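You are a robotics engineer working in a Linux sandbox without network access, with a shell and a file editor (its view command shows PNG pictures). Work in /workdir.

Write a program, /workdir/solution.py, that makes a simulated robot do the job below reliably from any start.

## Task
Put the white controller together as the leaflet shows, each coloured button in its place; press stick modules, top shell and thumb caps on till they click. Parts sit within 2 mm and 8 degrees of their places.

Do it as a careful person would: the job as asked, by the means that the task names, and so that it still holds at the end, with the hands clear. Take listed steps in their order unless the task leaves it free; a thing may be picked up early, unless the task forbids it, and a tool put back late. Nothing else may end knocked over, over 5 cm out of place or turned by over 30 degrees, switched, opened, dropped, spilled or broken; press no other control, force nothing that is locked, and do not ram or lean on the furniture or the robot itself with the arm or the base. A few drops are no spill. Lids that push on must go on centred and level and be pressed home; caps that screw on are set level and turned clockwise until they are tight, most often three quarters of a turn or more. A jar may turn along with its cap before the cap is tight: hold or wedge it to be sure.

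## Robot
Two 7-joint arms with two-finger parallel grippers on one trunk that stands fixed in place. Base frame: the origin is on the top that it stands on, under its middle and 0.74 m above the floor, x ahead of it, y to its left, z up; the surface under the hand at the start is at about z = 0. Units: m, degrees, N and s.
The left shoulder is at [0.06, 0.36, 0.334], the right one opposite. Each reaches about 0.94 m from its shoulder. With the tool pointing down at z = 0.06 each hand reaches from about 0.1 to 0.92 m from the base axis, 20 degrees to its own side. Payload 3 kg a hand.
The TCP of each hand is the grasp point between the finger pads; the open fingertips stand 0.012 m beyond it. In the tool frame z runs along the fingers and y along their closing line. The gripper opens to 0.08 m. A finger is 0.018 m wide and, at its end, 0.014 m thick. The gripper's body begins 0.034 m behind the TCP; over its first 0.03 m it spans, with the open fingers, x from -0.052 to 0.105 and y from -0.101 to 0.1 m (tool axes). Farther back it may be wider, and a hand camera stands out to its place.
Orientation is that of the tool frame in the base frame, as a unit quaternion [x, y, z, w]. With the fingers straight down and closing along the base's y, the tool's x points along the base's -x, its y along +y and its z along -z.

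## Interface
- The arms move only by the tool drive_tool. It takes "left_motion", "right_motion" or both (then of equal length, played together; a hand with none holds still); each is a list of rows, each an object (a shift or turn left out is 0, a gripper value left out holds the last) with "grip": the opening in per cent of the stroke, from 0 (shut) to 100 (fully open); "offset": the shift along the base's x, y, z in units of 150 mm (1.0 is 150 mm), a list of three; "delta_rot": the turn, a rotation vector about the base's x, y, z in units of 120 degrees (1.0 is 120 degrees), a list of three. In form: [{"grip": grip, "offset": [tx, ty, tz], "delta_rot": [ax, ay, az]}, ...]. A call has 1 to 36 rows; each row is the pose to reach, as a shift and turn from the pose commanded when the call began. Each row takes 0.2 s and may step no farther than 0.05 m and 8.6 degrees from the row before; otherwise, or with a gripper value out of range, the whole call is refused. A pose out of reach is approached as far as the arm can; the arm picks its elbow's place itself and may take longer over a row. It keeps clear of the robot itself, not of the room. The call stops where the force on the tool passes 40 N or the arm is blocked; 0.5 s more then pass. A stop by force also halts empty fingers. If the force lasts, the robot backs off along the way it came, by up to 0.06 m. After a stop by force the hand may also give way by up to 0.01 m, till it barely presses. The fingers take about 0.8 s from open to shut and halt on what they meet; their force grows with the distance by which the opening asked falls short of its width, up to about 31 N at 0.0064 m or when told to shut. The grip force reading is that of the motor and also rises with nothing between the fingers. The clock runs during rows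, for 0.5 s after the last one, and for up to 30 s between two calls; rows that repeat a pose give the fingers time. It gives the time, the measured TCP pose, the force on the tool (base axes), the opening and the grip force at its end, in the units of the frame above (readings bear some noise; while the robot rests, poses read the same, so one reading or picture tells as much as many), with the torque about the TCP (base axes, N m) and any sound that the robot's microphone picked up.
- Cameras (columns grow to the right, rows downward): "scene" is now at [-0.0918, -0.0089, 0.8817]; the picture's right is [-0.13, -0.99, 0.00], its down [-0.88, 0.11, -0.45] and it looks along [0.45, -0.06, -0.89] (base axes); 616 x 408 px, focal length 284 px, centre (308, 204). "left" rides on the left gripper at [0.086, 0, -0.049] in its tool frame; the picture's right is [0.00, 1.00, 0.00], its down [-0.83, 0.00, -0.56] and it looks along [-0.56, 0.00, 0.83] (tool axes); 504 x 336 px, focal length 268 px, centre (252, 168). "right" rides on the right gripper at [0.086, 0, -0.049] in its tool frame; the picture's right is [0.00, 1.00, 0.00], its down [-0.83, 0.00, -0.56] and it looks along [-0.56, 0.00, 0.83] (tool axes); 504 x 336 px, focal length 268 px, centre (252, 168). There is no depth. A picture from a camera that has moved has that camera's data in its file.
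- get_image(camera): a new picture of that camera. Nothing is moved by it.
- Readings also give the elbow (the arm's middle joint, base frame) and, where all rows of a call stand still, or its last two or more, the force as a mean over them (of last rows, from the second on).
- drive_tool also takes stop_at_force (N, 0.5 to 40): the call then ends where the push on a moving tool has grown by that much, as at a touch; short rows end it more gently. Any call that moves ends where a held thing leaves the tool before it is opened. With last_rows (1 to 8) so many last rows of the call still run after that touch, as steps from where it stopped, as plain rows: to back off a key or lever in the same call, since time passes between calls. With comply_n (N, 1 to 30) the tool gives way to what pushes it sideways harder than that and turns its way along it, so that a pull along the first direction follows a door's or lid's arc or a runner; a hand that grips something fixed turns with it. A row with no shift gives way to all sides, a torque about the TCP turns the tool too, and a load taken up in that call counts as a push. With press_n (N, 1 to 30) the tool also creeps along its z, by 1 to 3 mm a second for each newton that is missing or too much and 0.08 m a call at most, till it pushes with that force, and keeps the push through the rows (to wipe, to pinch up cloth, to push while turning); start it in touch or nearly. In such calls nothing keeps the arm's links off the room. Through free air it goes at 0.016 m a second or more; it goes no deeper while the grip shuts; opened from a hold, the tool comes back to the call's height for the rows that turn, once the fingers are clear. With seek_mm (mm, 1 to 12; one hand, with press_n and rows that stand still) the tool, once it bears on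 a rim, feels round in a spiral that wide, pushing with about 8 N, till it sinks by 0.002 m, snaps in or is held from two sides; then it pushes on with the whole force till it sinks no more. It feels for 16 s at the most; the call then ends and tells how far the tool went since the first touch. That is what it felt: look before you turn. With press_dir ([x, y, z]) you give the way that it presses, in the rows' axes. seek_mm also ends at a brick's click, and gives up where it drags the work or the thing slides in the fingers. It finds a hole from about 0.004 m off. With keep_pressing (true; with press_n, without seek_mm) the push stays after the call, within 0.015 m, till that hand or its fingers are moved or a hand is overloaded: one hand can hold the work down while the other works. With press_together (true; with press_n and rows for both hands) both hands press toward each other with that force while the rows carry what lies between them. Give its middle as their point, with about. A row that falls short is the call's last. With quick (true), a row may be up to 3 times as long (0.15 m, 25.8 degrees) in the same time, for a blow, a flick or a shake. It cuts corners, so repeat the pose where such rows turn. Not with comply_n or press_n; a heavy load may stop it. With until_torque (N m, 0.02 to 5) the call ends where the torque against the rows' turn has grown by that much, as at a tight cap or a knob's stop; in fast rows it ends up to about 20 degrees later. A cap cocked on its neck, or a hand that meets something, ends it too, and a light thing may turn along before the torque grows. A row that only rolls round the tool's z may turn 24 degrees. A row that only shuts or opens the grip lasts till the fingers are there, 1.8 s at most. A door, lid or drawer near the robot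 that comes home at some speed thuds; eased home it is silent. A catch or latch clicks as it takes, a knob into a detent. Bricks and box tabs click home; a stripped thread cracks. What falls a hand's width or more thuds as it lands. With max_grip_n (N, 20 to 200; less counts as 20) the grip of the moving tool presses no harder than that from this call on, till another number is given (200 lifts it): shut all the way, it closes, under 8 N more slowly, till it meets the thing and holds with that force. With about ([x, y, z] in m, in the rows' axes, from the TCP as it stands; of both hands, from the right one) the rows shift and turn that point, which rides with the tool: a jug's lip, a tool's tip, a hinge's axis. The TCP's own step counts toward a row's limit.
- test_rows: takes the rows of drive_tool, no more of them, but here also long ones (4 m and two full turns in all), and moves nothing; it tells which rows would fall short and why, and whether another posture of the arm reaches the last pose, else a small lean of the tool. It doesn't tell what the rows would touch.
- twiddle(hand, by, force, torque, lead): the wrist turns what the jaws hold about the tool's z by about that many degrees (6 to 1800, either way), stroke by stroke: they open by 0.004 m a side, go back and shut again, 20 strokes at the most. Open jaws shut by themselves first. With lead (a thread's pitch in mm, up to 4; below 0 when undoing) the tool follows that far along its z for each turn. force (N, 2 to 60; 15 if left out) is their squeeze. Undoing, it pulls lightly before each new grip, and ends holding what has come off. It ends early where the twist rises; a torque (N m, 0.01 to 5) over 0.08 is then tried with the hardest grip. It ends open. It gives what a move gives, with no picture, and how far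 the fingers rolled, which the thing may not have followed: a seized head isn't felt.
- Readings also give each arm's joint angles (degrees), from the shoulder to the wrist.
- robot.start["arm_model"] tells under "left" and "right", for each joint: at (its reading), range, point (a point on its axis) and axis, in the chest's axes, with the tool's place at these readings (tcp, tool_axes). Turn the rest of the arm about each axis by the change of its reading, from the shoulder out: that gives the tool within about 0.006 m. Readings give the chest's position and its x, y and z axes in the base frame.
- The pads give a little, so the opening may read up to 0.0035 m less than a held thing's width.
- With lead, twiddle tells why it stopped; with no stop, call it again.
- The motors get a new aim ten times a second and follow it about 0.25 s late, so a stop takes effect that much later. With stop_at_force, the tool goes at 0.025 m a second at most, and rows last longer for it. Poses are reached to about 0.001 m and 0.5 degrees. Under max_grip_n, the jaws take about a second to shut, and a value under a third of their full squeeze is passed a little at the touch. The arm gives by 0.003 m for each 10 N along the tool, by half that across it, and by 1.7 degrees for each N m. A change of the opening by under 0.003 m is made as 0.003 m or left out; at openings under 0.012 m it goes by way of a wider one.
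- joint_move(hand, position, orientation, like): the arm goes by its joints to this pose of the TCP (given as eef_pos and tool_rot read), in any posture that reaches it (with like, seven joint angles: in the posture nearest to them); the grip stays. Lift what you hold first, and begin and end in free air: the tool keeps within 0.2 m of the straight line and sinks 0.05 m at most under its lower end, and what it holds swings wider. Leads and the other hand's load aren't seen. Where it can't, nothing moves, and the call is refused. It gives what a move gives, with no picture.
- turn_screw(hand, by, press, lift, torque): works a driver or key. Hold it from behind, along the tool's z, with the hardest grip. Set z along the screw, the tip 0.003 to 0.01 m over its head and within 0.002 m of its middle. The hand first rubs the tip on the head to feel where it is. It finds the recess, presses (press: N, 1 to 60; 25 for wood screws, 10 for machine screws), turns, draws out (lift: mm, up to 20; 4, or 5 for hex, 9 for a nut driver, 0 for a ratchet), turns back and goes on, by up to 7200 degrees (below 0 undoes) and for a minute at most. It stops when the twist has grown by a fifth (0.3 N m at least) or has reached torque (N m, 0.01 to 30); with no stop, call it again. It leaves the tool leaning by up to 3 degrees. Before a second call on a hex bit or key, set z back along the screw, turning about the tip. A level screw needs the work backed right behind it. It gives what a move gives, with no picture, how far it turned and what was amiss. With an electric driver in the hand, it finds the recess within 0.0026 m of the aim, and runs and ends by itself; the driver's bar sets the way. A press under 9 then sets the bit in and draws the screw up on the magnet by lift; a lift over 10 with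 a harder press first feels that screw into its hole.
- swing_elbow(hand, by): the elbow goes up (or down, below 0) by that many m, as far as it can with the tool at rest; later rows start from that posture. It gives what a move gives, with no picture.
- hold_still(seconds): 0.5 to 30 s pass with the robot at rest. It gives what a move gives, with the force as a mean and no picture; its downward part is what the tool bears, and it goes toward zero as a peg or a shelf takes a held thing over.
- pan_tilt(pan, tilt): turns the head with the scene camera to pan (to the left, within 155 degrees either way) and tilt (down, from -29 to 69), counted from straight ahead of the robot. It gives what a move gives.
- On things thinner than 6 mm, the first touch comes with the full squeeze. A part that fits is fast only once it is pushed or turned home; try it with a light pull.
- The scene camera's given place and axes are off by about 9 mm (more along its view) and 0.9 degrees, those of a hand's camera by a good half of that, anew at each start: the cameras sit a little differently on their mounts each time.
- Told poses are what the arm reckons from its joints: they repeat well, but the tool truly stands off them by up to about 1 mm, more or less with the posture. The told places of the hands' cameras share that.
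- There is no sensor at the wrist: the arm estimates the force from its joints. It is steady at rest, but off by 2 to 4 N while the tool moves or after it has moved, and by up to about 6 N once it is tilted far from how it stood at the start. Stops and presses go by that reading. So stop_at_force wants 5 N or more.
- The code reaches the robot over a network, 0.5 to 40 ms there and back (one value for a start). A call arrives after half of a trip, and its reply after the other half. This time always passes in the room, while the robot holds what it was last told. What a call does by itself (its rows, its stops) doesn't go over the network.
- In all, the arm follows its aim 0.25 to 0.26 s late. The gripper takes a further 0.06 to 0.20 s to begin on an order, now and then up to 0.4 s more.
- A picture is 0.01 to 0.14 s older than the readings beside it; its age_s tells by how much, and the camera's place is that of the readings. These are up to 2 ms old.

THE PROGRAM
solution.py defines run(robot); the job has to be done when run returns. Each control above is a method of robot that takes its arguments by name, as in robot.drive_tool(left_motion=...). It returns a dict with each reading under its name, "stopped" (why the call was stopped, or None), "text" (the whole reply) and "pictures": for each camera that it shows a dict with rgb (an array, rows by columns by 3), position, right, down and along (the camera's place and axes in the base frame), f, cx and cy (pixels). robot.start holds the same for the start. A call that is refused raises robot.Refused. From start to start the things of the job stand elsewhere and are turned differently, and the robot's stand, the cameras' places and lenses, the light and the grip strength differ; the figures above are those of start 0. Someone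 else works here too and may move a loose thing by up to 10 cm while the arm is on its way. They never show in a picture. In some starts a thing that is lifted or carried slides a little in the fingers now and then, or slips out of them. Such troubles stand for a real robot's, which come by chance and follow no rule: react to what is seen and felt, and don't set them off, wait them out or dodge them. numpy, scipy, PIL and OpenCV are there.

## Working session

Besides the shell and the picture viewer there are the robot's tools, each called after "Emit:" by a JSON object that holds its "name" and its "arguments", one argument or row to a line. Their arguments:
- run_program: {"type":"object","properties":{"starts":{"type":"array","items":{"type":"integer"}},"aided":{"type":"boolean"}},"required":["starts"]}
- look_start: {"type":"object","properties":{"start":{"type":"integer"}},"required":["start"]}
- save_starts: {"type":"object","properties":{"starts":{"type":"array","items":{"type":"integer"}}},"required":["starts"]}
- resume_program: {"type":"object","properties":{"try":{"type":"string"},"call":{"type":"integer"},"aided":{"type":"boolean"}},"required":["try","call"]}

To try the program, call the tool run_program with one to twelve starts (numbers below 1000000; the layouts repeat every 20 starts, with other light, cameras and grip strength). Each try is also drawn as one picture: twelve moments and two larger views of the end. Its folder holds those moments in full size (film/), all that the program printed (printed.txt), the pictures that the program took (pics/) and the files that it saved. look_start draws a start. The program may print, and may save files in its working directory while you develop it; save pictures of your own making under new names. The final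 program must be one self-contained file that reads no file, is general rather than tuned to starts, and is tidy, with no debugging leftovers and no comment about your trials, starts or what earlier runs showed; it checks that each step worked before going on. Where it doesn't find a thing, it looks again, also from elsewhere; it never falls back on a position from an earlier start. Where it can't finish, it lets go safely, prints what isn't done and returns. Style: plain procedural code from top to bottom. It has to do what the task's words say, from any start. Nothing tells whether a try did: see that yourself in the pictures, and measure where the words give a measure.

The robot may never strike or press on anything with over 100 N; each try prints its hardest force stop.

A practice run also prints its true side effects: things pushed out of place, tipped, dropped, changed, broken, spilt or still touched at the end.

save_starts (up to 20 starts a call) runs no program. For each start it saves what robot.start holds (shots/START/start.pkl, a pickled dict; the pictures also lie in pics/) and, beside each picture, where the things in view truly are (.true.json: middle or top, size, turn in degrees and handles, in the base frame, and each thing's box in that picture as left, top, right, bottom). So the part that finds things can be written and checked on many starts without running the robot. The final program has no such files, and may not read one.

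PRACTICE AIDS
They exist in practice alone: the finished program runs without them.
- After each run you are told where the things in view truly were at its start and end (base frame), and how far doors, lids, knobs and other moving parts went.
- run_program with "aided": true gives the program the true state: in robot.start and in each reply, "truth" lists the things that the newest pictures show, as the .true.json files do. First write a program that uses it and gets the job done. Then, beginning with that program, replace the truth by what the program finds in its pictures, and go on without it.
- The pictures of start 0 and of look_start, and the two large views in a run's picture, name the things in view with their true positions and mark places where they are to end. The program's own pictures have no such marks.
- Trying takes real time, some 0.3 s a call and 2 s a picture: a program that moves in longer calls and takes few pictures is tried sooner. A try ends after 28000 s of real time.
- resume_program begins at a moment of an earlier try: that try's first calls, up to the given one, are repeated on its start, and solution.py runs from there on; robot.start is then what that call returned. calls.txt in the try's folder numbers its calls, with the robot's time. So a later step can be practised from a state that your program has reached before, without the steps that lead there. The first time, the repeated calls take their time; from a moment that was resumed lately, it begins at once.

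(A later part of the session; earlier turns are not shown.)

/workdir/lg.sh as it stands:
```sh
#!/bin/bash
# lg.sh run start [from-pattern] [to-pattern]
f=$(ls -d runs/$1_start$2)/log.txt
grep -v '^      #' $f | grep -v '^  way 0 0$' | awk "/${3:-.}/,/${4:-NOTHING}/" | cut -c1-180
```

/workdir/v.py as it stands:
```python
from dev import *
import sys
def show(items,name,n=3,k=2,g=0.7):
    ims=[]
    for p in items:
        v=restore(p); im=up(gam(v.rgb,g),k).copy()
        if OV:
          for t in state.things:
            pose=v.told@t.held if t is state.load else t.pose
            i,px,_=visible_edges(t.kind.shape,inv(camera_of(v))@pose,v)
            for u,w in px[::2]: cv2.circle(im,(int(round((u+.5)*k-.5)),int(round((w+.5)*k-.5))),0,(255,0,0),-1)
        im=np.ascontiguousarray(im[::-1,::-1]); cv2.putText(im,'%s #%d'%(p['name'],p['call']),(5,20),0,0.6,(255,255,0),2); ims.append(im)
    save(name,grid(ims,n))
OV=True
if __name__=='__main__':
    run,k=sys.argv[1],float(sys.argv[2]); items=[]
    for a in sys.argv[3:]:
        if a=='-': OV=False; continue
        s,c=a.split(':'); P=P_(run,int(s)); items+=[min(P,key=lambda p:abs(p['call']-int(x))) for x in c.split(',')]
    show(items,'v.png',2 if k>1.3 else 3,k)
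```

Emit:
{"name": "run_program", "arguments": {
  "starts": [60,61,62,63,64,66,67,70,73,75,76,78],
  "aided": true
}}

```text
start 60: the program ran to its end; ended at 821 s after 529 calls; force stops 0; side effects: none; picture: runs/035_start60/film.png
truly, at the start (base frame, m): rumble motor middle [0.399, -0.095, 0.019], turned -166.0 degrees; controller battery middle [0.454, -0.05, 0.011], turned -166.0 degrees; controller board middle [0.272, 0.227, 0.011], turned 129.0 degrees; button pad middle [0.482, -0.224, 0.009], turned -94.0 degrees; direction pad middle [0.196, -0.236, 0.009], turned -86.0 degrees; top shell middle [0.397, 0.21, 0.016], turned -90.0 degrees; controller leaflet middle [0.614, 0.053, 0.133], turned -87.0 degrees; seal tester power switch middle [0.855, -0.155, 0.198], turned to -12.0 degrees (shut -12.0, open 12.0); work tray middle [0.345, 0.03, 0.008], turned -90.0 degrees; lower shell middle [0.316, 0.03, 0.017], turned -90.0 degrees
truly, at the end (base frame, m): controller board middle [0.339, 0.031, 0.022], turned -91.0 degrees; button pad middle [0.342, -0.011, 0.026], turned 0.0 degrees; teal button middle [0.343, 0.001, 0.033], turned -30.0 degrees; direction pad middle [0.343, 0.072, 0.032], turned 0.0 degrees; stick module middle [0.325, 0.016, 0.034], turned 89.0 degrees; stick module middle [0.326, 0.046, 0.034], turned 89.0 degrees; top shell middle [0.316, 0.03, 0.029], turned -90.0 degrees; thumb cap middle [0.326, 0.046, 0.046], turned 80.0 degrees; thumb cap middle [0.325, 0.016, 0.046], turned -94.0 degrees; seal tester lid middle [0.95, -0.291, 0.282], turned to -0.0 degrees (shut 0.0, open 100.0); seal tester middle [0.95, -0.296, 0.197], turned -180.0 degrees
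truly, parts that move: seal tester power switch turns from -12 (shut) to 12 (open) degrees: -12 at the start, -12 to -12 on the way, -12 at the end; seal tester lid turns from 0 (shut) to 100 (open) degrees: -0 at the start, -0 to -0 on the way, -0 at the end

start 61: the program ran to its end; ended at 748 s after 491 calls; force stops 0; side effects: none; picture: runs/035_start61/film.png
truly, at the start (base frame, m): rumble motor middle [0.411, -0.209, 0.019], turned -135.0 degrees; rumble motor middle [0.469, -0.02, 0.019], turned 50.0 degrees; controller battery middle [0.469, -0.274, 0.011], turned 41.0 degrees; controller board middle [0.273, 0.11, 0.011], turned -90.0 degrees; button pad middle [0.277, -0.406, 0.003], turned -101.0 degrees; yellow button middle [0.46, -0.146, 0.016], turned 144.0 degrees; direction pad middle [0.348, -0.424, 0.009], turned -78.0 degrees; top shell middle [0.397, 0.11, 0.016], turned -90.0 degrees; controller leaflet middle [0.613, -0.098, 0.133], turned -90.0 degrees; work tray middle [0.345, -0.07, 0.008], turned -90.0 degrees; lower shell middle [0.316, -0.07, 0.017], turned -90.0 degrees
truly, at the end (base frame, m): controller board middle [0.338, -0.069, 0.022], turned -91.0 degrees; teal button middle [0.341, -0.098, 0.033], turned -10.0 degrees; direction pad middle [0.342, -0.027, 0.032], turned -91.0 degrees; stick module middle [0.325, -0.054, 0.034], turned -91.0 degrees; stick module middle [0.325, -0.084, 0.034], turned -91.0 degrees; top shell middle [0.315, -0.07, 0.029], turned -91.0 degrees; thumb cap middle [0.325, -0.054, 0.046], turned -93.0 degrees; thumb cap middle [0.325, -0.084, 0.046], turned -79.0 degrees; seal tester power switch middle [0.855, -0.255, 0.198], turned to -12.0 degrees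 (shut -12.0, open 12.0); seal tester lid middle [0.95, -0.391, 0.282], turned to -0.0 degrees (shut 0.0, open 100.0); controller leaflet middle [0.613, -0.098, 0.133], turned -90.0 degrees; seal tester middle [0.95, -0.396, 0.197], turned -180.0 degrees; phone middle [0.95, -0.1, 0.145], turned 87.0 degrees
truly, parts that move: seal tester lid turns from 0 (shut) to 100 (open) degrees: -0 at the start, -0 to -0 on the way, -0 at the end; seal tester power switch turns from -12 (shut) to 12 (open) degrees: -12 at the start, -12 to -12 on the way, -12 at the end

start 62: the program ran to its end; ended at 681 s after 454 calls; force stops 0; side effects: none; picture: runs/035_start62/film.png
truly, at the start (base frame, m): rumble motor middle [0.45, -0.109, 0.019], turned -173.0 degrees; rumble motor middle [0.44, -0.036, 0.019], turned -70.0 degrees; controller battery middle [0.373, -0.112, 0.011], turned -90.0 degrees; controller board middle [0.273, 0.21, 0.011], turned -90.0 degrees; button pad middle [0.487, -0.226, 0.007], turned 36.0 degrees; yellow button middle [0.453, 0.049, 0.016], turned -23.0 degrees; orange button middle [0.487, 0.105, 0.009], turned 52.0 degrees; teal button middle [0.483, -0.092, 0.009], turned 76.0 degrees; direction pad middle [0.417, -0.295, 0.009], turned 23.0 degrees; stick module middle [0.313, -0.1, 0.018], turned -90.0 degrees; stick module middle [0.313, -0.15, 0.018], turned -90.0 degrees; top shell middle [0.398, 0.21, 0.016], turned -90.0 degrees; thumb cap middle [0.257, -0.1, 0.014], turned -90.0 degrees; thumb cap middle [0.257, -0.15, 0.014], turned -90.0 degrees; controller leaflet middle [0.609, 0.046, 0.133], turned -90.0 degrees; work tray middle [0.345, 0.03, 0.008], turned -90.0 degrees
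truly, at the end (base frame, m): controller board middle [0.339, 0.029, 0.022], turned -90.0 degrees; teal button middle [0.343, 0.0, 0.033], turned 45.0 degrees; direction pad middle [0.342, 0.071, 0.032], turned 1.0 degrees; stick module middle [0.326, 0.044, 0.034], turned -89.0 degrees; stick module middle [0.326, 0.014, 0.034], turned -90.0 degrees; top shell middle [0.316, 0.03, 0.029], turned -90.0 degrees; thumb cap middle [0.326, 0.044, 0.046], turned -94.0 degrees; thumb cap middle [0.326, 0.014, 0.046], turned -80.0 degrees; seal tester lid middle [0.95, -0.291, 0.282], turned to -0.0 degrees (shut 0.0, open 100.0); seal tester middle [0.95, -0.296, 0.197], turned -180.0 degrees
truly, parts that move: seal tester lid turns from 0 (shut) to 100 (open) degrees: -0 at the start, -0 to -0 on the way, -0 at the end

start 63: the program ran to its end; ended at 873 s after 583 calls; force stops 1, the hardest at 40 N; side effects: none; picture: runs/035_start63/film.png
truly, at the start (base frame, m): rumble motor middle [0.454, 0.008, 0.019], turned -156.0 degrees; rumble motor middle [0.401, 0.06, 0.019], turned 18.0 degrees; controller battery middle [0.39, -0.149, 0.011], turned 25.0 degrees; controller board middle [0.295, 0.221, 0.011], turned -78.0 degrees; button pad middle [0.281, -0.248, 0.008], turned -35.0 degrees; teal button middle [0.463, 0.084, 0.016], turned 140.0 degrees; direction pad middle [0.457, -0.272, 0.009], turned 82.0 degrees; stick module middle [0.313, -0.15, 0.018], turned -90.0 degrees; top shell middle [0.398, 0.21, 0.016], turned -90.0 degrees; controller leaflet middle [0.599, 0.065, 0.133], turned -92.0 degrees; seal tester lid middle [0.95, -0.291, 0.282], turned to -0.0 degrees (shut 0.0, open 100.0); seal tester middle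 [0.95, -0.296, 0.197], turned -180.0 degrees; phone middle [0.95, 0.0, 0.145], turned 87.0 degrees; work tray middle [0.345, 0.03, 0.008], turned -90.0 degrees
truly, at the end (base frame, m): controller board middle [0.338, 0.03, 0.022], turned -89.0 degrees; teal button middle [0.342, 0.001, 0.033], turned 130.0 degrees; direction pad middle [0.341, 0.072, 0.032], turned 91.0 degrees; stick module middle [0.324, 0.045, 0.034], turned -89.0 degrees; stick module middle [0.325, 0.015, 0.034], turned -89.0 degrees; top shell middle [0.315, 0.03, 0.029], turned -90.0 degrees; thumb cap middle [0.324, 0.045, 0.046], turned -91.0 degrees; thumb cap middle [0.325, 0.015, 0.046], turned 120.0 degrees; seal tester lid middle [0.95, -0.291, 0.282], turned to -0.0 degrees (shut 0.0, open 100.0); seal tester middle [0.95, -0.296, 0.197], turned -180.0 degrees
truly, parts that move: seal tester lid turns from 0 (shut) to 100 (open) degrees: -0 at the start, -0 to -0 on the way, -0 at the end

start 64: the program ran to its end; ended at 983 s after 622 calls; force stops 0; side effects: none; picture: runs/035_start64/film.png
truly, at the start (base frame, m): rumble motor middle [0.499, -0.018, 0.01], turned -98.0 degrees; rumble motor middle [0.439, -0.007, 0.019], turned -163.0 degrees; controller battery middle [0.393, -0.096, 0.011], turned -36.0 degrees; controller board middle [0.259, 0.149, 0.011], turned -3.0 degrees; button pad middle [0.362, -0.225, 0.01], turned 28.0 degrees; orange button middle [0.487, 0.233, 0.009], turned -162.0 degrees; direction pad middle [0.485, -0.192, 0.013], turned 178.0 degrees; stick module middle [0.319, -0.076, 0.015], turned -169.0 degrees; stick module middle [0.313, -0.15, 0.018], turned -90.0 degrees; top shell middle [0.398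, 0.21, 0.016], turned -90.0 degrees; thumb cap middle [0.271, -0.115, 0.014], turned 77.0 degrees; seal tester power switch middle [0.855, -0.156, 0.198], turned to -12.0 degrees (shut -12.0, open 12.0); controller leaflet middle [0.608, 0.016, 0.133], turned -90.0 degrees; seal tester middle [0.95, -0.296, 0.197], turned -180.0 degrees; work tray middle [0.345, 0.03, 0.008], turned -90.0 degrees; lower shell middle [0.316, 0.03, 0.017], turned -90.0 degrees
truly, at the end (base frame, m): button pad middle [0.341, -0.012, 0.026], turned 0.0 degrees; teal button middle [0.341, 0.0, 0.033], turned 171.0 degrees; direction pad middle [0.341, 0.072, 0.032], turned 90.0 degrees; stick module middle [0.324, 0.045, 0.034], turned 90.0 degrees; stick module middle [0.324, 0.015, 0.034], turned 0.0 degrees; top shell middle [0.315, 0.029, 0.029], turned -90.0 degrees; thumb cap middle [0.324, 0.045, 0.046], turned 78.0 degrees; thumb cap middle [0.324, 0.015, 0.046], turned 101.0 degrees; seal tester lid middle [0.95, -0.291, 0.282], turned to -0.0 degrees (shut 0.0, open 100.0); seal tester middle [0.95, -0.296, 0.197], turned -180.0 degrees; controller leaflet middle [0.608, 0.016, 0.133], turned -90.0 degrees
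truly, parts that move: seal tester power switch turns from -12 (shut) to 12 (open) degrees: -12 at the start, -12 to -12 on the way, -12 at the end; seal tester lid turns from 0 (shut) to 100 (open) degrees: -0 at the start, -0 to -0 on the way, -0 at the end

start 66: the program ran to its end; ended at 926 s after 592 calls; force stops 1, the hardest at 40 N; side effects: none; picture: runs/035_start66/film.png
truly, at the start (base frame, m): rumble motor middle [0.426, 0.088, 0.019], turned 107.0 degrees; rumble motor middle [0.504, -0.017, 0.01], turned -94.0 degrees; controller battery middle [0.373, -0.112, 0.011], turned -90.0 degrees; controller board middle [0.273, 0.21, 0.011], turned -90.0 degrees; button pad middle [0.222, -0.289, 0.003], turned -150.0 degrees; yellow button middle [0.489, 0.229, 0.009], turned -21.0 degrees; purple button middle [0.467, -0.07, 0.016], turned -123.0 degrees; teal button middle [0.464, -0.126, 0.016], turned -141.0 degrees; direction pad middle [0.163, -0.251, 0.009], turned 176.0 degrees; stick module middle [0.324, -0.078, 0.015], turned -150.0 degrees; stick module middle [0.294, -0.164, 0.015], turned -120.0 degrees; top shell middle [0.398, 0.21, 0.016], turned -90.0 degrees; thumb cap middle [0.257, -0.1, 0.014], turned -90.0 degrees; controller leaflet middle [0.616, -0.014, 0.133], turned -91.0 degrees; work tray middle [0.345, 0.03, 0.008], turned -90.0 degrees; lower shell middle [0.316, 0.03, 0.017], turned -90.0 degrees
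truly, at the end (base frame, m): controller board middle [0.339, 0.03, 0.022], turned -90.0 degrees; teal button middle [0.342, 0.0, 0.033], turned -148.0 degrees; direction pad middle [0.343, 0.072, 0.032], turned 178.0 degrees; stick module middle [0.326, 0.045, 0.034], turned 0.0 degrees; stick module middle [0.326, 0.015, 0.034], turned -91.0 degrees; top shell middle [0.316, 0.03, 0.029], turned -90.0 degrees; thumb cap middle [0.326, 0.045, 0.046], turned -98.0 degrees; thumb cap middle [0.326, 0.015, 0.046], turned -88.0 degrees; seal tester lid middle [0.95, -0.291, 0.282], turned to -0.0 degrees (shut 0.0, open 100.0); seal tester middle [0.95, -0.296, 0.197], turned -180.0 degrees; controller leaflet middle [0.616, -0.014, 0.133], turned -91.0 degrees
truly, parts that move: seal tester lid turns from 0 (shut) to 100 (open) degrees: -0 at the start, -0 to -0 on the way, -0 at the end

start 67: the program ran to its end; ended at 846 s after 544 calls; force stops 0; side effects: none; picture: runs/035_start67/film.png
truly, at the start (base frame, m): rumble motor middle [0.435, -0.156, 0.019], turned -4.0 degrees; rumble motor middle [0.486, -0.135, 0.012], turned 176.0 degrees; controller battery middle [0.373, -0.112, 0.011], turned -90.0 degrees; controller board middle [0.266, 0.191, 0.011], turned 52.0 degrees; button pad middle [0.399, -0.208, 0.01], turned -157.0 degrees; orange button middle [0.486, -0.049, 0.009], turned 24.0 degrees; direction pad middle [0.308, -0.251, 0.013], turned 114.0 degrees; stick module middle [0.313, -0.1, 0.018], turned -90.0 degrees; top shell middle [0.397, 0.21, 0.016], turned -90.0 degrees; controller leaflet middle [0.615, -0.005, 0.133], turned -88.0 degrees; seal tester power switch middle [0.855, -0.155, 0.198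], turned to -12.0 degrees (shut -12.0, open 12.0); work tray middle [0.345, 0.03, 0.008], turned -90.0 degrees; seal tester lid middle [0.95, -0.291, 0.282], turned to -0.0 degrees (shut 0.0, open 100.0); lower shell middle [0.316, 0.03, 0.017], turned -90.0 degrees; seal tester middle [0.95, -0.296, 0.197], turned -180.0 degrees
truly, at the end (base frame, m): controller board middle [0.339, 0.03, 0.022], turned -90.0 degrees; teal button middle [0.342, 0.0, 0.033], turned -9.0 degrees; direction pad middle [0.343, 0.072, 0.032], turned 90.0 degrees; stick module middle [0.326, 0.045, 0.034], turned -90.0 degrees; stick module middle [0.326, 0.015, 0.034], turned 0.0 degrees; top shell middle [0.316, 0.03, 0.029], turned -90.0 degrees; thumb cap middle [0.326, 0.045, 0.046], turned -180.0 degrees; thumb cap middle [0.326, 0.015, 0.046], turned -63.0 degrees; seal tester lid middle [0.95, -0.291, 0.282], turned to -0.0 degrees (shut 0.0, open 100.0); seal tester middle [0.95, -0.296, 0.197], turned -180.0 degrees; controller leaflet middle [0.615, -0.005, 0.133], turned -88.0 degrees
truly, parts that move: seal tester power switch turns from -12 (shut) to 12 (open) degrees: -12 at the start, -12 to -12 on the way, -12 at the end; seal tester lid turns from 0 (shut) to 100 (open) degrees: -0 at the start, -0 to -0 on the way, -0 at the end

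start 70: the program ran to its end; ended at 1043 s after 602 calls; force stops 0; side effects: none; picture: runs/035_start70/film.png
truly, at the start (base frame, m): rumble motor middle [0.47, -0.041, 0.019], turned 1.0 degrees; rumble motor middle [0.498, 0.015, 0.01], turned 88.0 degrees; controller battery middle [0.409, -0.15, 0.011], turned -118.0 degrees; controller board middle [0.262, 0.212, 0.011], turned 78.0 degrees; button pad middle [0.449, -0.279, 0.003], turned -110.0 degrees; yellow button middle [0.46, 0.078, 0.016], turned -139.0 degrees; purple button middle [0.468, 0.208, 0.016], turned -37.0 degrees; orange button middle [0.406, 0.056, 0.016], turned -36.0 degrees; teal button middle [0.472, -0.128, 0.016], turned -125.0 degrees; direction pad middle [0.374, -0.324, 0.009], turned 89.0 degrees; top shell middle [0.398, 0.21, 0.016], turned -90.0 degrees; controller leaflet middle [0.621, 0.038, 0.133], turned -91.0 degrees; seal tester power switch middle [0.855, -0.156, 0.198], turned to -12.0 degrees (shut -12.0, open 12.0); work tray middle [0.345, 0.03, 0.008], turned -90.0 degrees; lower shell middle [0.316, 0.03, 0.017], turned -90.0 degrees
truly, at the end (base frame, m): teal button middle [0.342, -0.001, 0.033], turned -142.0 degrees; direction pad middle [0.342, 0.071, 0.032], turned 90.0 degrees; stick module middle [0.326, 0.044, 0.034], turned -90.0 degrees; stick module middle [0.326, 0.014, 0.034], turned 89.0 degrees; top shell middle [0.316, 0.029, 0.029], turned -90.0 degrees; thumb cap middle [0.326, 0.044, 0.046], turned -88.0 degrees; thumb cap middle [0.326, 0.014, 0.046], turned 70.0 degrees; seal tester lid middle [0.95, -0.291, 0.282], turned to -0.0 degrees (shut 0.0, open 100.0); seal tester middle [0.95, -0.296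, 0.197], turned -180.0 degrees
truly, parts that move: seal tester power switch turns from -12 (shut) to 12 (open) degrees: -12 at the start, -12 to -12 on the way, -12 at the end; seal tester lid turns from 0 (shut) to 100 (open) degrees: -0 at the start, -0 to -0 on the way, -0 at the end

start 73: the program ran to its end; ended at 872 s after 576 calls; force stops 0; side effects: none; picture: runs/035_start73/film.png
truly, at the start (base frame, m): rumble motor middle [0.503, -0.123, 0.01], turned -93.0 degrees; rumble motor middle [0.439, -0.095, 0.019], turned -27.0 degrees; controller battery middle [0.373, -0.112, 0.011], turned -90.0 degrees; controller board middle [0.255, 0.217, 0.011], turned -171.0 degrees; button pad middle [0.471, -0.231, 0.01], turned -79.0 degrees; yellow button middle [0.464, -0.029, 0.016], turned 2.0 degrees; orange button middle [0.461, 0.104, 0.016], turned -11.0 degrees; teal button middle [0.412, -0.006, 0.016], turned -85.0 degrees; direction pad middle [0.343, -0.211, 0.016], turned 86.0 degrees; top shell middle [0.397, 0.21, 0.016], turned -90.0 degrees; controller leaflet middle [0.621, 0.035, 0.133], turned -90.0 degrees; work tray middle [0.345, 0.03, 0.008], turned -90.0 degrees; lower shell middle [0.316, 0.03, 0.017], turned -90.0 degrees; seal tester lid middle [0.95, -0.291, 0.282], turned to -0.0 degrees (shut 0.0, open 100.0)
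truly, at the end (base frame, m): button pad middle [0.343, -0.013, 0.026], turned -90.0 degrees; teal button middle [0.342, 0.0, 0.033], turned -39.0 degrees; direction pad middle [0.343, 0.071, 0.032], turned 90.0 degrees; stick module middle [0.326, 0.044, 0.034], turned -90.0 degrees; stick module middle [0.326, 0.014, 0.034], turned 90.0 degrees; top shell middle [0.316, 0.029, 0.029], turned -90.0 degrees; thumb cap middle [0.326, 0.044, 0.046], turned -89.0 degrees; thumb cap middle [0.326, 0.014, 0.046], turned -74.0 degrees; seal tester lid middle [0.95, -0.291, 0.282], turned to -0.0 degrees (shut 0.0, open 100.0); seal tester middle [0.95, -0.296, 0.197], turned -180.0 degrees
truly, parts that move: seal tester lid turns from 0 (shut) to 100 (open) degrees: -0 at the start, -0 to -0 on the way, -0 at the end

start 75: the program ran to its end; ended at 827 s after 513 calls; force stops 0; side effects: none; picture: runs/035_start75/film.png
truly, at the start (base frame, m): rumble motor middle [0.395, 0.025, 0.019], turned 106.0 degrees; rumble motor middle [0.441, -0.096, 0.019], turned 33.0 degrees; controller battery middle [0.423, 0.082, 0.011], turned -136.0 degrees; controller board middle [0.296, 0.232, 0.011], turned -81.0 degrees; button pad middle [0.236, -0.208, 0.01], turned 77.0 degrees; orange button middle [0.484, 0.015, 0.005], turned -92.0 degrees; direction pad middle [0.437, -0.3, 0.009], turned 66.0 degrees; stick module middle [0.328, -0.087, 0.015], turned 63.0 degrees; stick module middle [0.313, -0.15, 0.018], turned -90.0 degrees; top shell middle [0.398, 0.21, 0.016], turned -90.0 degrees; thumb cap middle [0.257, -0.1, 0.014], turned -90.0 degrees; thumb cap middle [0.27, -0.141, 0.014], turned -96.0 degrees; controller leaflet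 middle [0.614, 0.026, 0.133], turned -90.0 degrees; seal tester power switch middle [0.855, -0.156, 0.198], turned to -12.0 degrees (shut -12.0, open 12.0); seal tester lid middle [0.95, -0.291, 0.282], turned to -0.0 degrees (shut 0.0, open 100.0); work tray middle [0.345, 0.03, 0.008], turned -90.0 degrees
truly, at the end (base frame, m): teal button middle [0.342, 0.001, 0.033], turned -153.0 degrees; direction pad middle [0.342, 0.072, 0.032], turned 90.0 degrees; stick module middle [0.325, 0.015, 0.034], turned 90.0 degrees; stick module middle [0.325, 0.045, 0.034], turned -90.0 degrees; top shell middle [0.315, 0.03, 0.029], turned -90.0 degrees; thumb cap middle [0.325, 0.045, 0.046], turned -90.0 degrees; thumb cap middle [0.325, 0.015, 0.046], turned -83.0 degrees; seal tester lid middle [0.95, -0.291, 0.282], turned to -0.0 degrees (shut 0.0, open 100.0); seal tester middle [0.95, -0.296, 0.197], turned -180.0 degrees
truly, parts that move: seal tester power switch turns from -12 (shut) to 12 (open) degrees: -12 at the start, -12 to -12 on the way, -12 at the end; seal tester lid turns from 0 (shut) to 100 (open) degrees: -0 at the start, -0 to -0 on the way, -0 at the end

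start 76: the program ran to its end; ended at 797 s after 494 calls; force stops 1, the hardest at 40 N; side effects: none; picture: runs/035_start76/film.png
truly, at the start (base frame, m): rumble motor middle [0.491, 0.096, 0.01], turned -89.0 degrees; rumble motor middle [0.394, 0.078, 0.019], turned -74.0 degrees; controller battery middle [0.444, -0.039, 0.011], turned 64.0 degrees; controller board middle [0.273, 0.21, 0.011], turned -90.0 degrees; button pad middle [0.477, -0.196, 0.01], turned -1.0 degrees; orange button middle [0.46, 0.045, 0.016], turned 22.0 degrees; direction pad middle [0.442, -0.309, 0.009], turned 57.0 degrees; stick module middle [0.313, -0.15, 0.018], turned -90.0 degrees; top shell middle [0.398, 0.21, 0.016], turned -90.0 degrees; seal tester power switch middle [0.855, -0.156, 0.198], turned to -12.0 degrees (shut -12.0, open 12.0); controller leaflet middle [0.618, 0.06, 0.133], turned -88.0 degrees; seal tester lid middle [0.95, -0.291, 0.282], turned to -0.0 degrees (shut 0.0, open 100.0); seal tester middle [0.95, -0.296, 0.197], turned -180.0 degrees; phone middle [0.95, 0.0, 0.145], turned 87.0 degrees; work tray middle [0.345, 0.03, 0.008], turned -90.0 degrees; lower shell middle [0.316, 0.03, 0.017], turned -90.0 degrees
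truly, at the end (base frame, m): controller board middle [0.339, 0.029, 0.022], turned -90.0 degrees; teal button middle [0.343, -0.001, 0.033], turned 1.0 degrees; direction pad middle [0.343, 0.071, 0.032], turned 90.0 degrees; stick module middle [0.326, 0.044, 0.034], turned -90.0 degrees; stick module middle [0.326, 0.014, 0.034], turned -1.0 degrees; top shell middle [0.316, 0.029, 0.029], turned -90.0 degrees; thumb cap middle [0.326, 0.044, 0.046], turned -90.0 degrees; thumb cap middle [0.326, 0.014, 0.046], turned 88.0 degrees; seal tester lid middle [0.95, -0.291, 0.282], turned to -0.0 degrees (shut 0.0, open 100.0); seal tester middle [0.95, -0.296, 0.197], turned -180.0 degrees
truly, parts that move: seal tester power switch turns from -12 (shut) to 12 (open) degrees: -12 at the start, -12 to -12 on the way, -12 at the end; seal tester lid turns from 0 (shut) to 100 (open) degrees: -0 at the start, -0 to -0 on the way, -0 at the end

start 78: the program ran to its end; ended at 901 s after 556 calls; force stops 0; side effects: none; picture: runs/035_start78/film.png
truly, at the start (base frame, m): rumble motor middle [0.412, -0.118, 0.019], turned 38.0 degrees; rumble motor middle [0.436, 0.136, 0.012], turned 135.0 degrees; controller battery middle [0.334, -0.114, 0.011], turned 164.0 degrees; controller board middle [0.233, 0.214, 0.011], turned 109.0 degrees; button pad middle [0.397, -0.23, 0.01], turned -100.0 degrees; direction pad middle [0.276, -0.245, 0.015], turned 52.0 degrees; stick module middle [0.263, -0.15, 0.018], turned -90.0 degrees; top shell middle [0.348, 0.21, 0.016], turned -90.0 degrees; controller leaflet middle [0.56, 0.03, 0.133], turned -90.0 degrees; seal tester lid middle [0.9, -0.291, 0.282], turned to -0.0 degrees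 (shut 0.0, open 100.0); seal tester middle [0.9, -0.296, 0.197], turned -180.0 degrees; work tray middle [0.295, 0.03, 0.008], turned -90.0 degrees; lower shell middle [0.266, 0.03, 0.017], turned -90.0 degrees
truly, at the end (base frame, m): controller board middle [0.289, 0.03, 0.022], turned -90.0 degrees; button pad middle [0.292, -0.011, 0.026], turned -90.0 degrees; teal button middle [0.292, 0.001, 0.033], turned 161.0 degrees; direction pad middle [0.292, 0.072, 0.032], turned 90.0 degrees; stick module middle [0.275, 0.045, 0.034], turned -90.0 degrees; stick module middle [0.275, 0.015, 0.034], turned -90.0 degrees; top shell middle [0.266, 0.029, 0.029], turned -89.0 degrees; thumb cap middle [0.275, 0.045, 0.046], turned -93.0 degrees; thumb cap middle [0.275, 0.015, 0.046], turned -63.0 degrees; seal tester lid middle [0.9, -0.291, 0.282], turned to -0.0 degrees (shut 0.0, open 100.0); seal tester middle [0.9, -0.296, 0.197], turned -180.0 degrees
truly, parts that move: seal tester lid turns from 0 (shut) to 100 (open) degrees: -0 at the start, -0 to -0 on the way, -0 at the end
```

```bash
cd /workdir; python audit.py 035 2>&1 | cut -c1-220
```

```text
035_start60 snaps 5 surveys 1 | 
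      moto(1,1 z22 y-2 t0) moto(0,1 z22 y0 t0) 13
035_start61 snaps 5 surveys 1 | motor:seek [-2.1 -0.9 0.2]
      moto(-1,1 z22 y2 t0) moto(-1,1 z22 y3 t0) 13
035_start62 snaps 5 surveys 1 | 
      moto(1,-0 z22 y0 t0) moto(-1,1 z22 y0 t0) 13
035_start63 snaps 5 surveys 3 | board:GRASP FAILED; direction pad:seek [-2.33 -0.88 -0.25]; cap:SLID
      moto(0,1 z22 y1 t0) moto(0,-0 z22 y-1 t0) 13
035_start64 snaps 5 surveys 3 | direction pad:BUMP #285; top shell:SLID; top shell:touch2
      moto(-0,1 z22 y0 t0) moto(-0,1 z22 y0 t0) 13
035_start66 snaps 5 surveys 2 | board:BUMP #186; orange button:SLID; orange button:touch2
      moto(-0,1 z22 y3 t0) moto(0,1 z22 y1 t0) 13
035_start67 snaps 5 surveys 3 | motor:BUMP #126; motor:LOST; top shell:BUMP #437; top shell:LOST
      moto(-0,1 z22 y1 t0) moto(-1,1 z22 y-1 t0) 12
035_start70 snaps 5 surveys 3 | direction pad:seek [-3.65 0.03 0.05]; direction pad:touch2; direction pad:seek [-3.35 -0.47 0.05]; direction pad:seek [-1.85 -1.67 -0.05]; yellow button:seen  0.05; yellow button:SLID; cap
      moto(-0,-0 z22 y1 t0) moto(-0,1 z22 y1 t0) 13
035_start73 snaps 5 surveys 2 | motor:seen  0.06; cap:touch2; cap:touch4
      moto(1,-0 z22 y0 t0) moto(0,1 z22 y3 t0) 12
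035_start75 snaps 5 surveys 1 | battery:seek [-0.21 -1.05 0.1 ]; direction pad:seek [-1.59 -0.76 -0.55]; orange button:pop
      moto(-0,-0 z22 y1 t0) moto(-1,-0 z22 y0 t0) 13
035_start76 snaps 5 surveys 1 | board:BUMP #186
      moto(-0,1 z22 y-1 t0) moto(-0,1 z22 y-1 t0) 12
035_start78 snaps 5 surveys 1 | board:swing refused
      moto(-0,-0 z22 y1 t0) moto(-0,-0 z22 y0 t0) 12
```

```bash
cd /workdir; cat audit.py; cat rg.sh; ./rg.sh 035 66 180 192 | cut -c1-230; ./rg.sh 035 76 180 190 | cut -c1-230
```

```text
import pickle,glob,sys,re,numpy as np
wrap=lambda a,p=360:(a+p/2)%p-p/2
SEATS={'controller battery':[(0,-3)],'rumble motor':[(-58.5,-48),(58.5,-48)],'controller board':[(0,0.22)],'stick module':[(-15,-13),(15,-13)],'direction pad':[(-42,4)],'button pad':[(42,4)],
 'teal button':[(29.5,4)],'yellow button':[(42,16.5)],'purple button':[(54.5,4)],'orange button':[(42,-8.5)],'thumb cap':[(-15,-13),(15,-13)]}
PER={'controller battery':180,'rumble motor':360,'controller board':360,'stick module':90,'direction pad':90,'button pad':90}
for d in sorted(glob.glob('runs/%s_start*'%sys.argv[1]),key=lambda d:int(d.split('start')[1])):
    if len(sys.argv)>2 and d.split('start')[1] not in sys.argv[2:]: continue
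    try: L=open(d+'/log.txt').read().splitlines()
    except FileNotFoundError: print(d,'no log'); continue
    step=None; notes=[]; snaps={}; n=0; touches=0
    for l in L:
        if l.startswith('STEP'): n+=1; step=l[5:].split(' t=')[0]; touches=0; hover=0
        tag=lambda s:notes.append('%s:%s'%(step,s))
        if "'snap" in l and l.split()[2] in('drive',): snaps[n,step]=1
        for k in ('GRASP FAILED','LOST','SLID','NO PLAN','STUCK','HARDEST','swing refused'):
            if k in l: tag(k if k!='HARDEST' else l.strip())
        if l.startswith('      #') and l.split()[2]=='touch':
            touches+=1
            if touches==2 or touches==4 or touches==8: tag('touch%d'%touches)
        if l.startswith('  SEEK'): tag('seek'+re.sub(r'\s+',' ',l[6:]))
        if l.startswith('  seen') and float(l.split('score')[1])<0.4: tag('seen '+l.split('score')[1])
        if l.startswith('  found lower') or (l.startswith('  assembly') and float(l.split()[1])<0.3): tag('assembly lost')
        if re.search(r"'heard': '(?!snap)",l) and l.split()[2] in('drive','swing'): tag(re.search(r"'heard': '([^']*)",l).group(1))
        if l.startswith('      #') and "'stopped'" in l and (l.split()[2]=='swing' or l.split()[2]=='drive' and '{\'stop_at' not in l and 'press_n' not in l): tag('BUMP '+l.split()[0])
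    surveys=sum(1 for a,b in zip(['']+L,L) if b.startswith('  found') and not a.startswith('  found'))
    print(d[5:],'snaps',len(snaps),'surveys',surveys,'|','; '.join(notes))
    P=pickle.load(open(d+'/pics.pkl','rb')); last={}; shell=None
    for p in P:
        for t in p['truth'] or []:
            if t['name']=='lower shell': shell=t
        for t in p['truth'] or []:
            if t['name'] in SEATS and shell and not any(h is not None for *_,h in p['things'] if _[0] in t['name']):
                a=np.radians(shell['yaw']); R=np.array([[np.cos(a),-np.sin(a)],[np.sin(a),np.cos(a)]])
                uv=R.T@(1000*(np.array(t['centre'][:2])-shell['centre'][:2]))+(0,-22.3)
                for k,s in enumerate(SEATS[t['name']]):
                    if np.linalg.norm(uv-s)<7: last[t['name'],k]=(uv-s,1000*t['centre'][2],wrap(t['yaw']-shell['yaw'],PER.get(t['name'],1)),t['tilt'])
    if last: print('     ',' '.join('%s(%.0f,%.0f z%.0f y%.0f t%d)'%(k[0].split()[-1 if 'button' not in k[0][-6:] else 0][:4],*v[0],v[1],v[2],v[3]) for k,v in last.items() if np.linalg.norm(v[0])>1.7 or abs(v[2])>2.5 or v[3]>2 or 'motor' in k[0]),len(last))
#!/bin/bash
# rg.sh run start from_call to_call
awk -v a=$3 -v b=$4 '/^      #/{n=substr($1,2)+0} n>=a && n<=b' runs/$1_start$2/log.txt | grep -v '^  way 0 0$' | sed "s/{'stop_at_force': \([0-9]*\)}/s\1/; s/^      //; s/'stopped': 'stopped in r'/STOP/; s/  */ /g" | cut -c1-${5:-190}
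#180 r drive [272.3 230.5 33.1] err [-0.3 -0.1 -0.2] F [-0.1, 0.2, 1.9] gap 56.7 [ 61 41 9 108 -10 32 -12] 
 seen board [272.96 210.06 10.24] moved [ 0.36 -0.59 0. ] tilt 0.0 yaw -90 score 0.44
 plan board right direct [272.87 229.89 20.09 0. 0. 0. 89.73] 56.3
#182 r drive [272.4 229.5 33.2] err [-0.5 -0.4 -0.1] F [0.3, 0.6, 1.8] gap 56.7 [ 61 40 9 108 -10 32 -13] 
#183 r drive s8 [272.1 229.3 25.1] err [-0.8 -0.6 0. ] F [-0.7, 0.1, 1.6] gap 56.7 [ 61 42 9 108 -11 32 -13] 
#184 r drive s8 [273.2 230.2 24.7] err [-0.4 -0.3 -0.4] F [-0.6, -0.4, 1.1] gap 56.7 [ 61 42 9 107 -11 32 -13] 
#185 r drive s8 [273.4 230.1 18.7] err [-0.2 -0.4 0.1] F [1.2, -0.3, 2.8] gap 56.7 [ 62 42 8 107 -11 31 -12] 
#186 r drive [273.5 230. 19.1] err [-0.1 -0.5 0.5] F [-0.1, -0.2, 2.0] gap 50.7 [ 62 42 8 107 -11 31 -12] {STOP}
#187 r drive [273.5 229.9 20.1] err [ 0. -0.1 0.3] F [-0.1, -0.4, 1.7] gap 45.2 [ 62 42 8 107 -11 31 -12] 
 taken 0.52 [-0.23 0.15 0.19] gap 45.2
#189 r drive [274.2 230.2 29.8] err [0.7 0.2 0. ] F [-0.2, 0.2, 0.9] gap 45.2 [ 61 41 9 108 -11 32 -12] 
 way 0.0 rows [30, 55, 55, 77, 77, 77] j3 9
#190 r drive [338.4 90.1 77.1] err [-0.2 -0. -0.2] F [0.5, -0.2, 0.0] gap 45.2 [ 47 23 10 131 -9 26 -25] 
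#192 r drive [338.5 50.4 48.9] err [ 0.3 0.3 -0.4] F [-0.2, -1.1, 1.9] gap 45.2 [ 46 24 9 137 -11 20 -26] 
 held 0.53 [-0.04 -0. 0.11] [-0.12 -0. -0. ]
#181 r drive [273.1 230.1 33. ] err [-0. -0.6 -0.1] F [1.3, 0.3, -0.5] gap 56.7 [ 84 41 -14 108 17 33 -30] 
 seen board [273.04 209.9 10.07] moved [-0.13 -0.84 0. ] tilt 0.0 yaw -90 score 0.54
 plan board right direct [272.97 229.88 19.92 0. 0. 0. 89.58] 56.3
#183 r drive [273. 230.2 33.1] err [ 0. 0.3 -0. ] F [1.3, 0.3, -0.6] gap 56.7 [ 84 41 -14 108 17 33 -30] 
#184 r drive s8 [272.9 229.4 24.9] err [-0.1 -0.5 -0. ] F [1.8, 0.2, 0.0] gap 56.7 [ 84 42 -14 107 17 32 -30] 
#185 r drive s8 [273.1 229.4 19. ] err [ 0.1 -0.5 0.6] F [-0.6, -2.7, 6.6] gap 56.7 [ 84 43 -13 107 17 32 -30] 
#186 r drive [272.9 229.3 19.2] err [-0.1 -0.6 0.8] F [1.4, 0.6, 0.6] gap 45.3 [ 84 43 -13 107 17 32 -30] {STOP}
#187 r drive [272.7 229.6 20.1] err [-0.2 0.3 0.2] F [1.5, -0.2, -0.1] gap 45.3 [ 84 43 -13 107 17 32 -30] 
 taken 0.57 [-0.01 0.05 -0.07] gap 45.3
#189 r drive [273.1 229.1 29. ] err [ 0.2 -0.2 -0.9] F [1.3, 0.3, -0.7] gap 45.3 [ 84 42 -14 108 17 33 -30] 
 way 0.3 rows [30, 55, 55, 78, 78, 78] j3 -14
#190 r drive [339. 89.1 77.1] err [-0.2 0.3 -0.5] F [-0.4, -0.5, -1.6] gap 45.3 [ 77 24 -17 131 16 27 -42] 
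```

```bash
cd /workdir; grep -n "GRASP FAILED" -B14 -A6 runs/035_start63/log.txt | cut -c1-230
```

```text
187-  way 0.0 rows [45, 55, 55, 82, 82, 82] j3 -7
188-      #143 r drive  [290.4  11.6  81. ] err [-0.1 -0.2 -0.8] F [-0.9, -1.8, -0.8] gap 59.7 [ 68  12  -9 149   6  19 -36] 
189-      #145 r drive  [290.9 -29.2  53.7] err [ 0.7 -1.  -0.1] F [-1.4, -0.9, 1.4] gap 59.7 [ 64  14  -7 154   8  12 -40] 
190-  assembly 0.59 [ 0.11 -0.22 -0.01] -0.06
191-  CHECK motor 0.60 [-1.    0.35  0.28] [ 0.7   2.61 -0.94] False 0.60 0.60
192-STEP board t=217
193-  plan board right direct [289.87 240.81  20.     0.     0.     0.   101.69] 56.3
194-  way 0.0 rows [54, 55, 55, 61, 61, 61] j3 -7
195-      #147 r drive  [281.8 279.   60.3] err [ 0.  -1.  -0.9] F [0.3, -2.6, 0.5] gap 55.8 [ 74  44  -4  96   5  40 -34] 
196-      #149 r drive  [290.6 241.2  37.5] err [0.7 0.4 4.3] F [-1.4, -4.3, 11.2] gap 55.5 [ 73  42  -4 104   4  34 -35] 
197-  seen board [295.95 220.85  10.15] moved [ 1.82 -0.42  0.  ] tilt 0.0 yaw -78 score 0.49
198-  plan board right direct [291.57 240.31  20.     0.     0.     0.   102.02] 56.3
199-      #151 r drive  [291.8 241.5  37.1] err [0.2 1.2 3.9] F [-2.5, -3.3, 10.6] gap 55.3 [ 73  42  -4 104   4  34 -35] 
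200-      #152 r drive {'stop_at_force': 8} [292.  241.2  37.5] err [ 0.4  0.9 12.5] F [-0.2, 0.3, 1.3] gap 55.8 [ 73  42  -4 104   4  34 -35] {'stopped': 'stopped in r'}
201:  GRASP FAILED [ 0.43  0.89 17.5 ] 55.800000000000004
202-      #153 r drive  [292.1 241.1  37.6] err [ 0.1 -0.1  0.1] F [0.3, -0.2, 1.3] gap 55.8 [ 73  42  -4 104   4  34 -35] 
203-      #154 r drive  [292.1 241.1  49. ] err [ 0.1 -0.1 -0.5] F [0.4, -0.8, 0.2] gap 55.8 [ 73  40  -4 105   3  35 -35] 
204-  way -1.1 joints [50, 91, 91, 191, 191, 191] j3 -4
205-      #155 r drive  [291.7 241.5  90. ] err [-0.3  0.3 -0.8] F [0.2, -1.2, 0.3] gap 79.8 [ 73  35  -4 106   3  38 -34] 
206-      #156 r swing [ 349.6 -230.3  191.2] err [-0.4 -0.5  0.4] F [-0.8, -0.4, 0.5] gap 79.8 [ 36 -16  -1 158 -29  59 -35] 
207-      #157 r drive  [ 349.8 -230.   190.8] err [-0.2 -0.2 -0. ] F [-1.0, -0.3, 0.6] gap 79.8 [ 36 -16  -1 158 -29  59 -35] 
```

```bash
cd /workdir; python v.py 035 1 63:148,150 ; sed -n 207,260p runs/035_start63/log.txt | grep -v "^      #\|^  way" | cut -c1-200; grep -n "found top shell\|found board" runs/035_start63/log.txt
```

```text
  assembly 0.57 [-0.33  0.31  0.16] 0.08
  assembly 0.65 [-0.56  0.05  0.03] -0.30
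  found top shell [373.4  191.67  16.25] tilt 0 score 0.74
  found board [294.53 221.2   10.15] tilt 0 score 0.60
  found button pad [ 281.   -248.36    7.92] tilt 19 score 0.59
  found direction pad [ 457.42 -271.75    9.3 ] tilt 0 score 0.60
  found cap [ 262.36 -134.4    14.3 ] tilt 0 score 0.59
  found module [325.72 -87.75  15.15] tilt 88 score 0.60
  found cap [257.55 -99.43  14.3 ] tilt 0 score 0.58
  found orange button [385.42  11.71  15.6 ] tilt 0 score 0.66
  found teal button [463.22  83.52  15.6 ] tilt 0 score 0.66
  found module [ 313.23 -149.67   18.1 ] tilt 0 score 0.58
  found purple button [434.3  -41.87  15.6 ] tilt 0 score 0.61
  found yellow button [413.72  24.28  15.6 ] tilt 0 score 0.59
  in place motor 0.60 0.88 [-0.53  0.69  0.46] 1.4
  in place motor 0.60 0.83 [-0.65 -0.72  0.17] 2.0
  plan board right direct [298.33 201.57  20.     0.     0.     0.   101.59] 56.3
78:  found top shell [397.17 210.11  16.25] tilt 0 score 0.79
79:  found board [294.14 221.27  10.15] tilt 0 score 0.75
238:  found top shell [373.4  191.67  16.25] tilt 0 score 0.74
239:  found board [294.53 221.2   10.15] tilt 0 score 0.60
```

View /workdir/tmp/v.png

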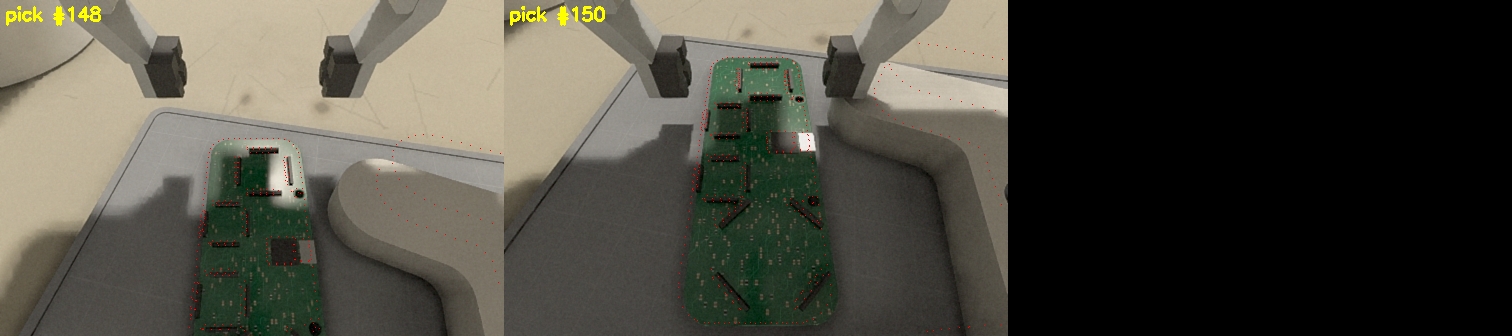

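```bash
cd /workdir; for s in 63 64 67; do echo == $s; grep -n "'stopped'" runs/035_start$s/log.txt | grep -v "stop_at\|press_n\| touch " | cut -c1-200; done; ./rg.sh 035 64 280 292 | cut -c1-200; grep -n "cap:\|SLID" -B12 -A8 runs/035_start63/log.txt | cut -c1-200 | tail -32
```

```text
== 63
== 64
368:      #285 l swing [ 435.9 -160.3  108.2] err [ 16.  -12.7  -4.1] F [1.3, -1.1, 0.6] gap 13.3 [ 57  30  -2 116  36  22 -69] {'stopped': 'stopped (lef', 'stopped (left hand)': 'the held thing left 
== 67
167:      #126 r drive  [347.2 -67.1 108. ] err [ 77.7 -73.1  28.8] F [1.8, -1.3, 0.6] gap 12.2 [ 35   4  10 154  -3  21 -19] {'stopped': 'stopped in r'}
599:      #437 l drive  [417.3 201.5  70.9] err [ 78.  212.  -15.5] F [-0.5, 1.6, -0.3] gap 50.3 [ 27   9  -2 157   2  13 -67] {'stopped': 'stopped in r'}
#280 l drive s8 [ 484. -191.7 20.6] err [-0.2 0.4 -0.4] F [0.1, -0.1, -0.5] gap 34.0 [ 64 52 -13 89 16 41 43] 
#281 l drive [ 484.1 -191.7 20.6] err [-0.1 0.4 -0.4] F [0.1, 0.1, -0.6] gap 23.3 [ 64 52 -13 89 16 41 43] 
 taken 0.43 [-1.02 -0.52 0.02] gap 23.3
#283 l drive [ 484. -191.5 29.9] err [-0.2 0.6 -1.1] F [-0.8, 1.6, 0.3] gap 23.3 [ 64 51 -14 89 16 42 43] 
 put down [ 419.91 -147.58 23.23 0. -25.44 0. -120. ] tilt 0.0
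 way 1.4 joints [31, 108, 108, 112, 112, 35] j3 -14
#284 l drive [ 483.7 -191.5 107.1] err [-0.5 0.6 -1. ] F [0.4, -0.2, -0.3] gap 23.3 [ 65 43 -15 92 14 48 44] 
#285 l swing [ 435.9 -160.3 108.2] err [ 16. -12.7 -4.1] F [1.3, -1.1, 0.6] gap 13.3 [ 57 30 -2 116 36 22 -69] {'stopped': 'stopped (lef', 'stopped (left hand)': 'the held thing left the too
#286 l drive [ 435.4 -160.8 108.2] err [-0.5 -0.5 0. ] F [-0.2, -0.4, -0.1] gap 32.6 [ 57 30 -3 116 35 22 -68] 
#287 l drive [ 435.4 -160.9 120. ] err [-0.5 -0.6 -0.2] F [-0.9, -1.8, 1.0] gap 32.6 [ 58 29 -3 116 34 24 -67] 
#288 l drive [ 435. -160.4 134.1] err [-0.9 -0.1 -1.1] F [-0.9, -1.1, 0.7] gap 32.6 [ 58 27 -4 116 32 25 -66] 
 way -1.1 joints [135, 135, 135, 191, 191, 191] j3 -4
#289 l drive [ 435.7 -161. 134.7] err [-0.2 -0.7 -0.5] F [0.4, 0.6, 0.4] gap 79.9 [ 57 27 -3 116 33 25 -67] 
#290 l swing [300. 240.3 191.3] err [0. 0.5 0.5] F [-0.5, -2.0, -1.2] gap 79.9 [ 39 -24 0 166 -26 61 -33] 
#291 l drive [300.1 239.9 191. ] err [0.1 0.1 0.2] F [0.5, -1.9, -1.0] gap 79.9 [ 39 -24 0 166 -26 61 -33] 
 way -1.1 joints [191, 191, 191, 191, 191, 191] j3 0
681-      #503 l drive  [ 262.2 -134.    41.2] err [-0.1  0.7 -0.3] F [0.9, 1.7, 0.0] gap 28.8 [ 67  29   0 129   0  22 -21] 
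682-      #504 l drive {'stop_at_force': 8} [ 262.4 -134.7   29.2] err [ 0.1 -0.  -0.9] F [1.4, 0.3, -0.1] gap 28.8 [ 67  30   0 129  -1  21 -21] 
683-      #505 l drive {'stop_at_force': 8} [ 262.4 -134.9   30.5] err [ 0.2 -0.3 -0.5] F [1.3, -0.4, -0.2] gap 28.8 [ 67  30   1 129  -1  21 -21] 
684-      #506 l drive {'stop_at_force': 8} [ 262.2 -134.8   25.9] err [-0.  -0.2 -0.1] F [1.5, 0.0, -0.8] gap 28.8 [ 67  31   1 128  -1  20 -20] 
685-      #507 l drive  [ 262.1 -134.8   25.9] err [-0.1 -0.2 -0.1] F [1.7, 0.7, -0.9] gap 14.3 [ 67  31   1 128  -1  20 -20] 
686-  taken 0.57 [-0.32 -1.21 -0.  ] gap 14.3
687-      #509 l drive  [ 262.1 -134.9   35.5] err [-0.1 -0.3 -0.5] F [0.9, -0.1, -0.8] gap 14.3 [ 67  29   1 129  -1  22 -20] 
688-  way 0.0 rows [36, 79, 79, 104, 104, 104] j3 1
689-      #510 l drive  [334.8 -23.3 103.2] err [-0.6  0.1 -0.6] F [0.9, 0.2, 0.2] gap 14.3 [ 58  12  -3 143   2  24 -22] 
690-      #512 l drive  [324.4  15.4  75.4] err [-0.2  0.2 -0.4] F [2.0, 0.8, 0.4] gap 17.7 [ 59  13  -6 150   5  17 -26] 
691-  assembly 0.76 [0.36 0.23 0.08] -0.24
692-  held 0.61 [0.09 1.15 0.01] [ 0.02  0.29 -0.03]
693:  SLID 0.64 [ 0.37  1.14 -0.07] [ 0.32  0.94 -0.02]
694-  put down [ 258.   -129.77   25.86    0.     -1.03    0.   -210.  ] tilt 0.30465319962423976
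695-  way 0.2 rows [76, 79, 79, 79, 79, 38] j3 -6
696-      #514 l drive  [ 258.2 -129.7   79.4] err [ 0.2  0.1 -0. ] F [2.3, 1.0, -0.1] gap 18.0 [  44   25   22  130  -18   29 -130] 
697-      #515 l drive  [ 257.4 -129.4   37.7] err [-0.6  0.4 -0.2] F [0.9, 0.6, 0.2] gap 18.0 [  48   30   18  129  -21   25 -128] 
698-  held 0.70 [-0.05  0.02  0.02] [-0.04  0.04 -0.  ]
699-      #517 l drive {'stop_at_force': 7} [ 258.1 -129.9   25.8] err [ 0.1 -0.1 -0.3] F [0.2, 0.2, -0.4] gap 18.0 [  48   32   17  128  -22   24 -127] 
700-      #518 l drive  [ 257.8 -129.8   25.7] err [-0.2 -0.  -0.4] F [0.0, 0.2, 0.1] gap 27.0 [  48   32   17  128  -22   24 -127] 
701-      #519 l drive  [ 257.1 -129.5   38.2] err [-0.9  0.3  0.1] F [0.8, 0.4, -0.3] gap 27.0 [  47   30   18  129  -21   25 -128] 
```

```bash
cd /workdir; python audit.py 035 70 73 75 | cut -c1-600; ./lg.sh 035 70 | grep -v "^  way\|^  found" | sed -n '/STEP direction pad/,/STEP button pad/p' | cut -c1-170
```

```text
035_start70 snaps 5 surveys 3 | direction pad:seek [-3.65 0.03 0.05]; direction pad:touch2; direction pad:seek [-3.35 -0.47 0.05]; direction pad:seek [-1.85 -1.67 -0.05]; yellow button:seen  0.05; yellow button:SLID; cap:touch2
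      moto(-0,-0 z22 y1 t0) moto(-0,1 z22 y1 t0) 13
035_start73 snaps 5 surveys 2 | motor:seen  0.06; cap:touch2; cap:touch4
      moto(1,-0 z22 y0 t0) moto(0,1 z22 y3 t0) 12
035_start75 snaps 5 surveys 1 | battery:seek [-0.21 -1.05 0.1 ]; direction pad:seek [-1.59 -0.76 -0.55]; orange button:pop
      moto(-0,-0 z22 y1 t0) moto(-1,-0 z22 y0 t0) 13
STEP direction pad t=458
  plan direction pad left direct [ 374.82 -324.01   17.98    0.      0.      0.    -91.82] 34
  seen direction pad [ 374.93 -323.27    9.23] moved [0.11 0.75 0.  ] tilt 0.0 yaw 87 score 0.45
  plan direction pad left direct [ 374.93 -323.47   17.98    0.      0.      0.    -93.12] 34
  taken 0.60 [0.29 0.01 0.02] gap 23.1
  assembly 0.56 [-0.27  0.28  0.27] -0.66
  carrier board 0.57 [-0.03  0.07  0.62] 0.38
  held 0.54 [ 0.17 -0.01  0.04] [-0.07  0.03  0.05]
  SEEK [-3.65  0.03  0.05]
  held 0.54 [ 0.11 -0.02  0.02] [-0.02  0.    0.44]
  SEEK [-3.35 -0.47  0.05]
  held 0.56 [ 0.15 -0.03  0.02] [0.01 0.01 0.61]
  SEEK [-1.85 -1.67 -0.05]
  assembly 0.65 [-1.27 -0.76 -0.09] 0.43
  carrier board 0.53 [ 0.34 -0.58 -0.02] 0.44
  CHECK direction pad 0.48 [-0.22  0.85 -0.02] [-0.33 -0.24  0.01] False 0.48 0.43
STEP button pad t=538
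```

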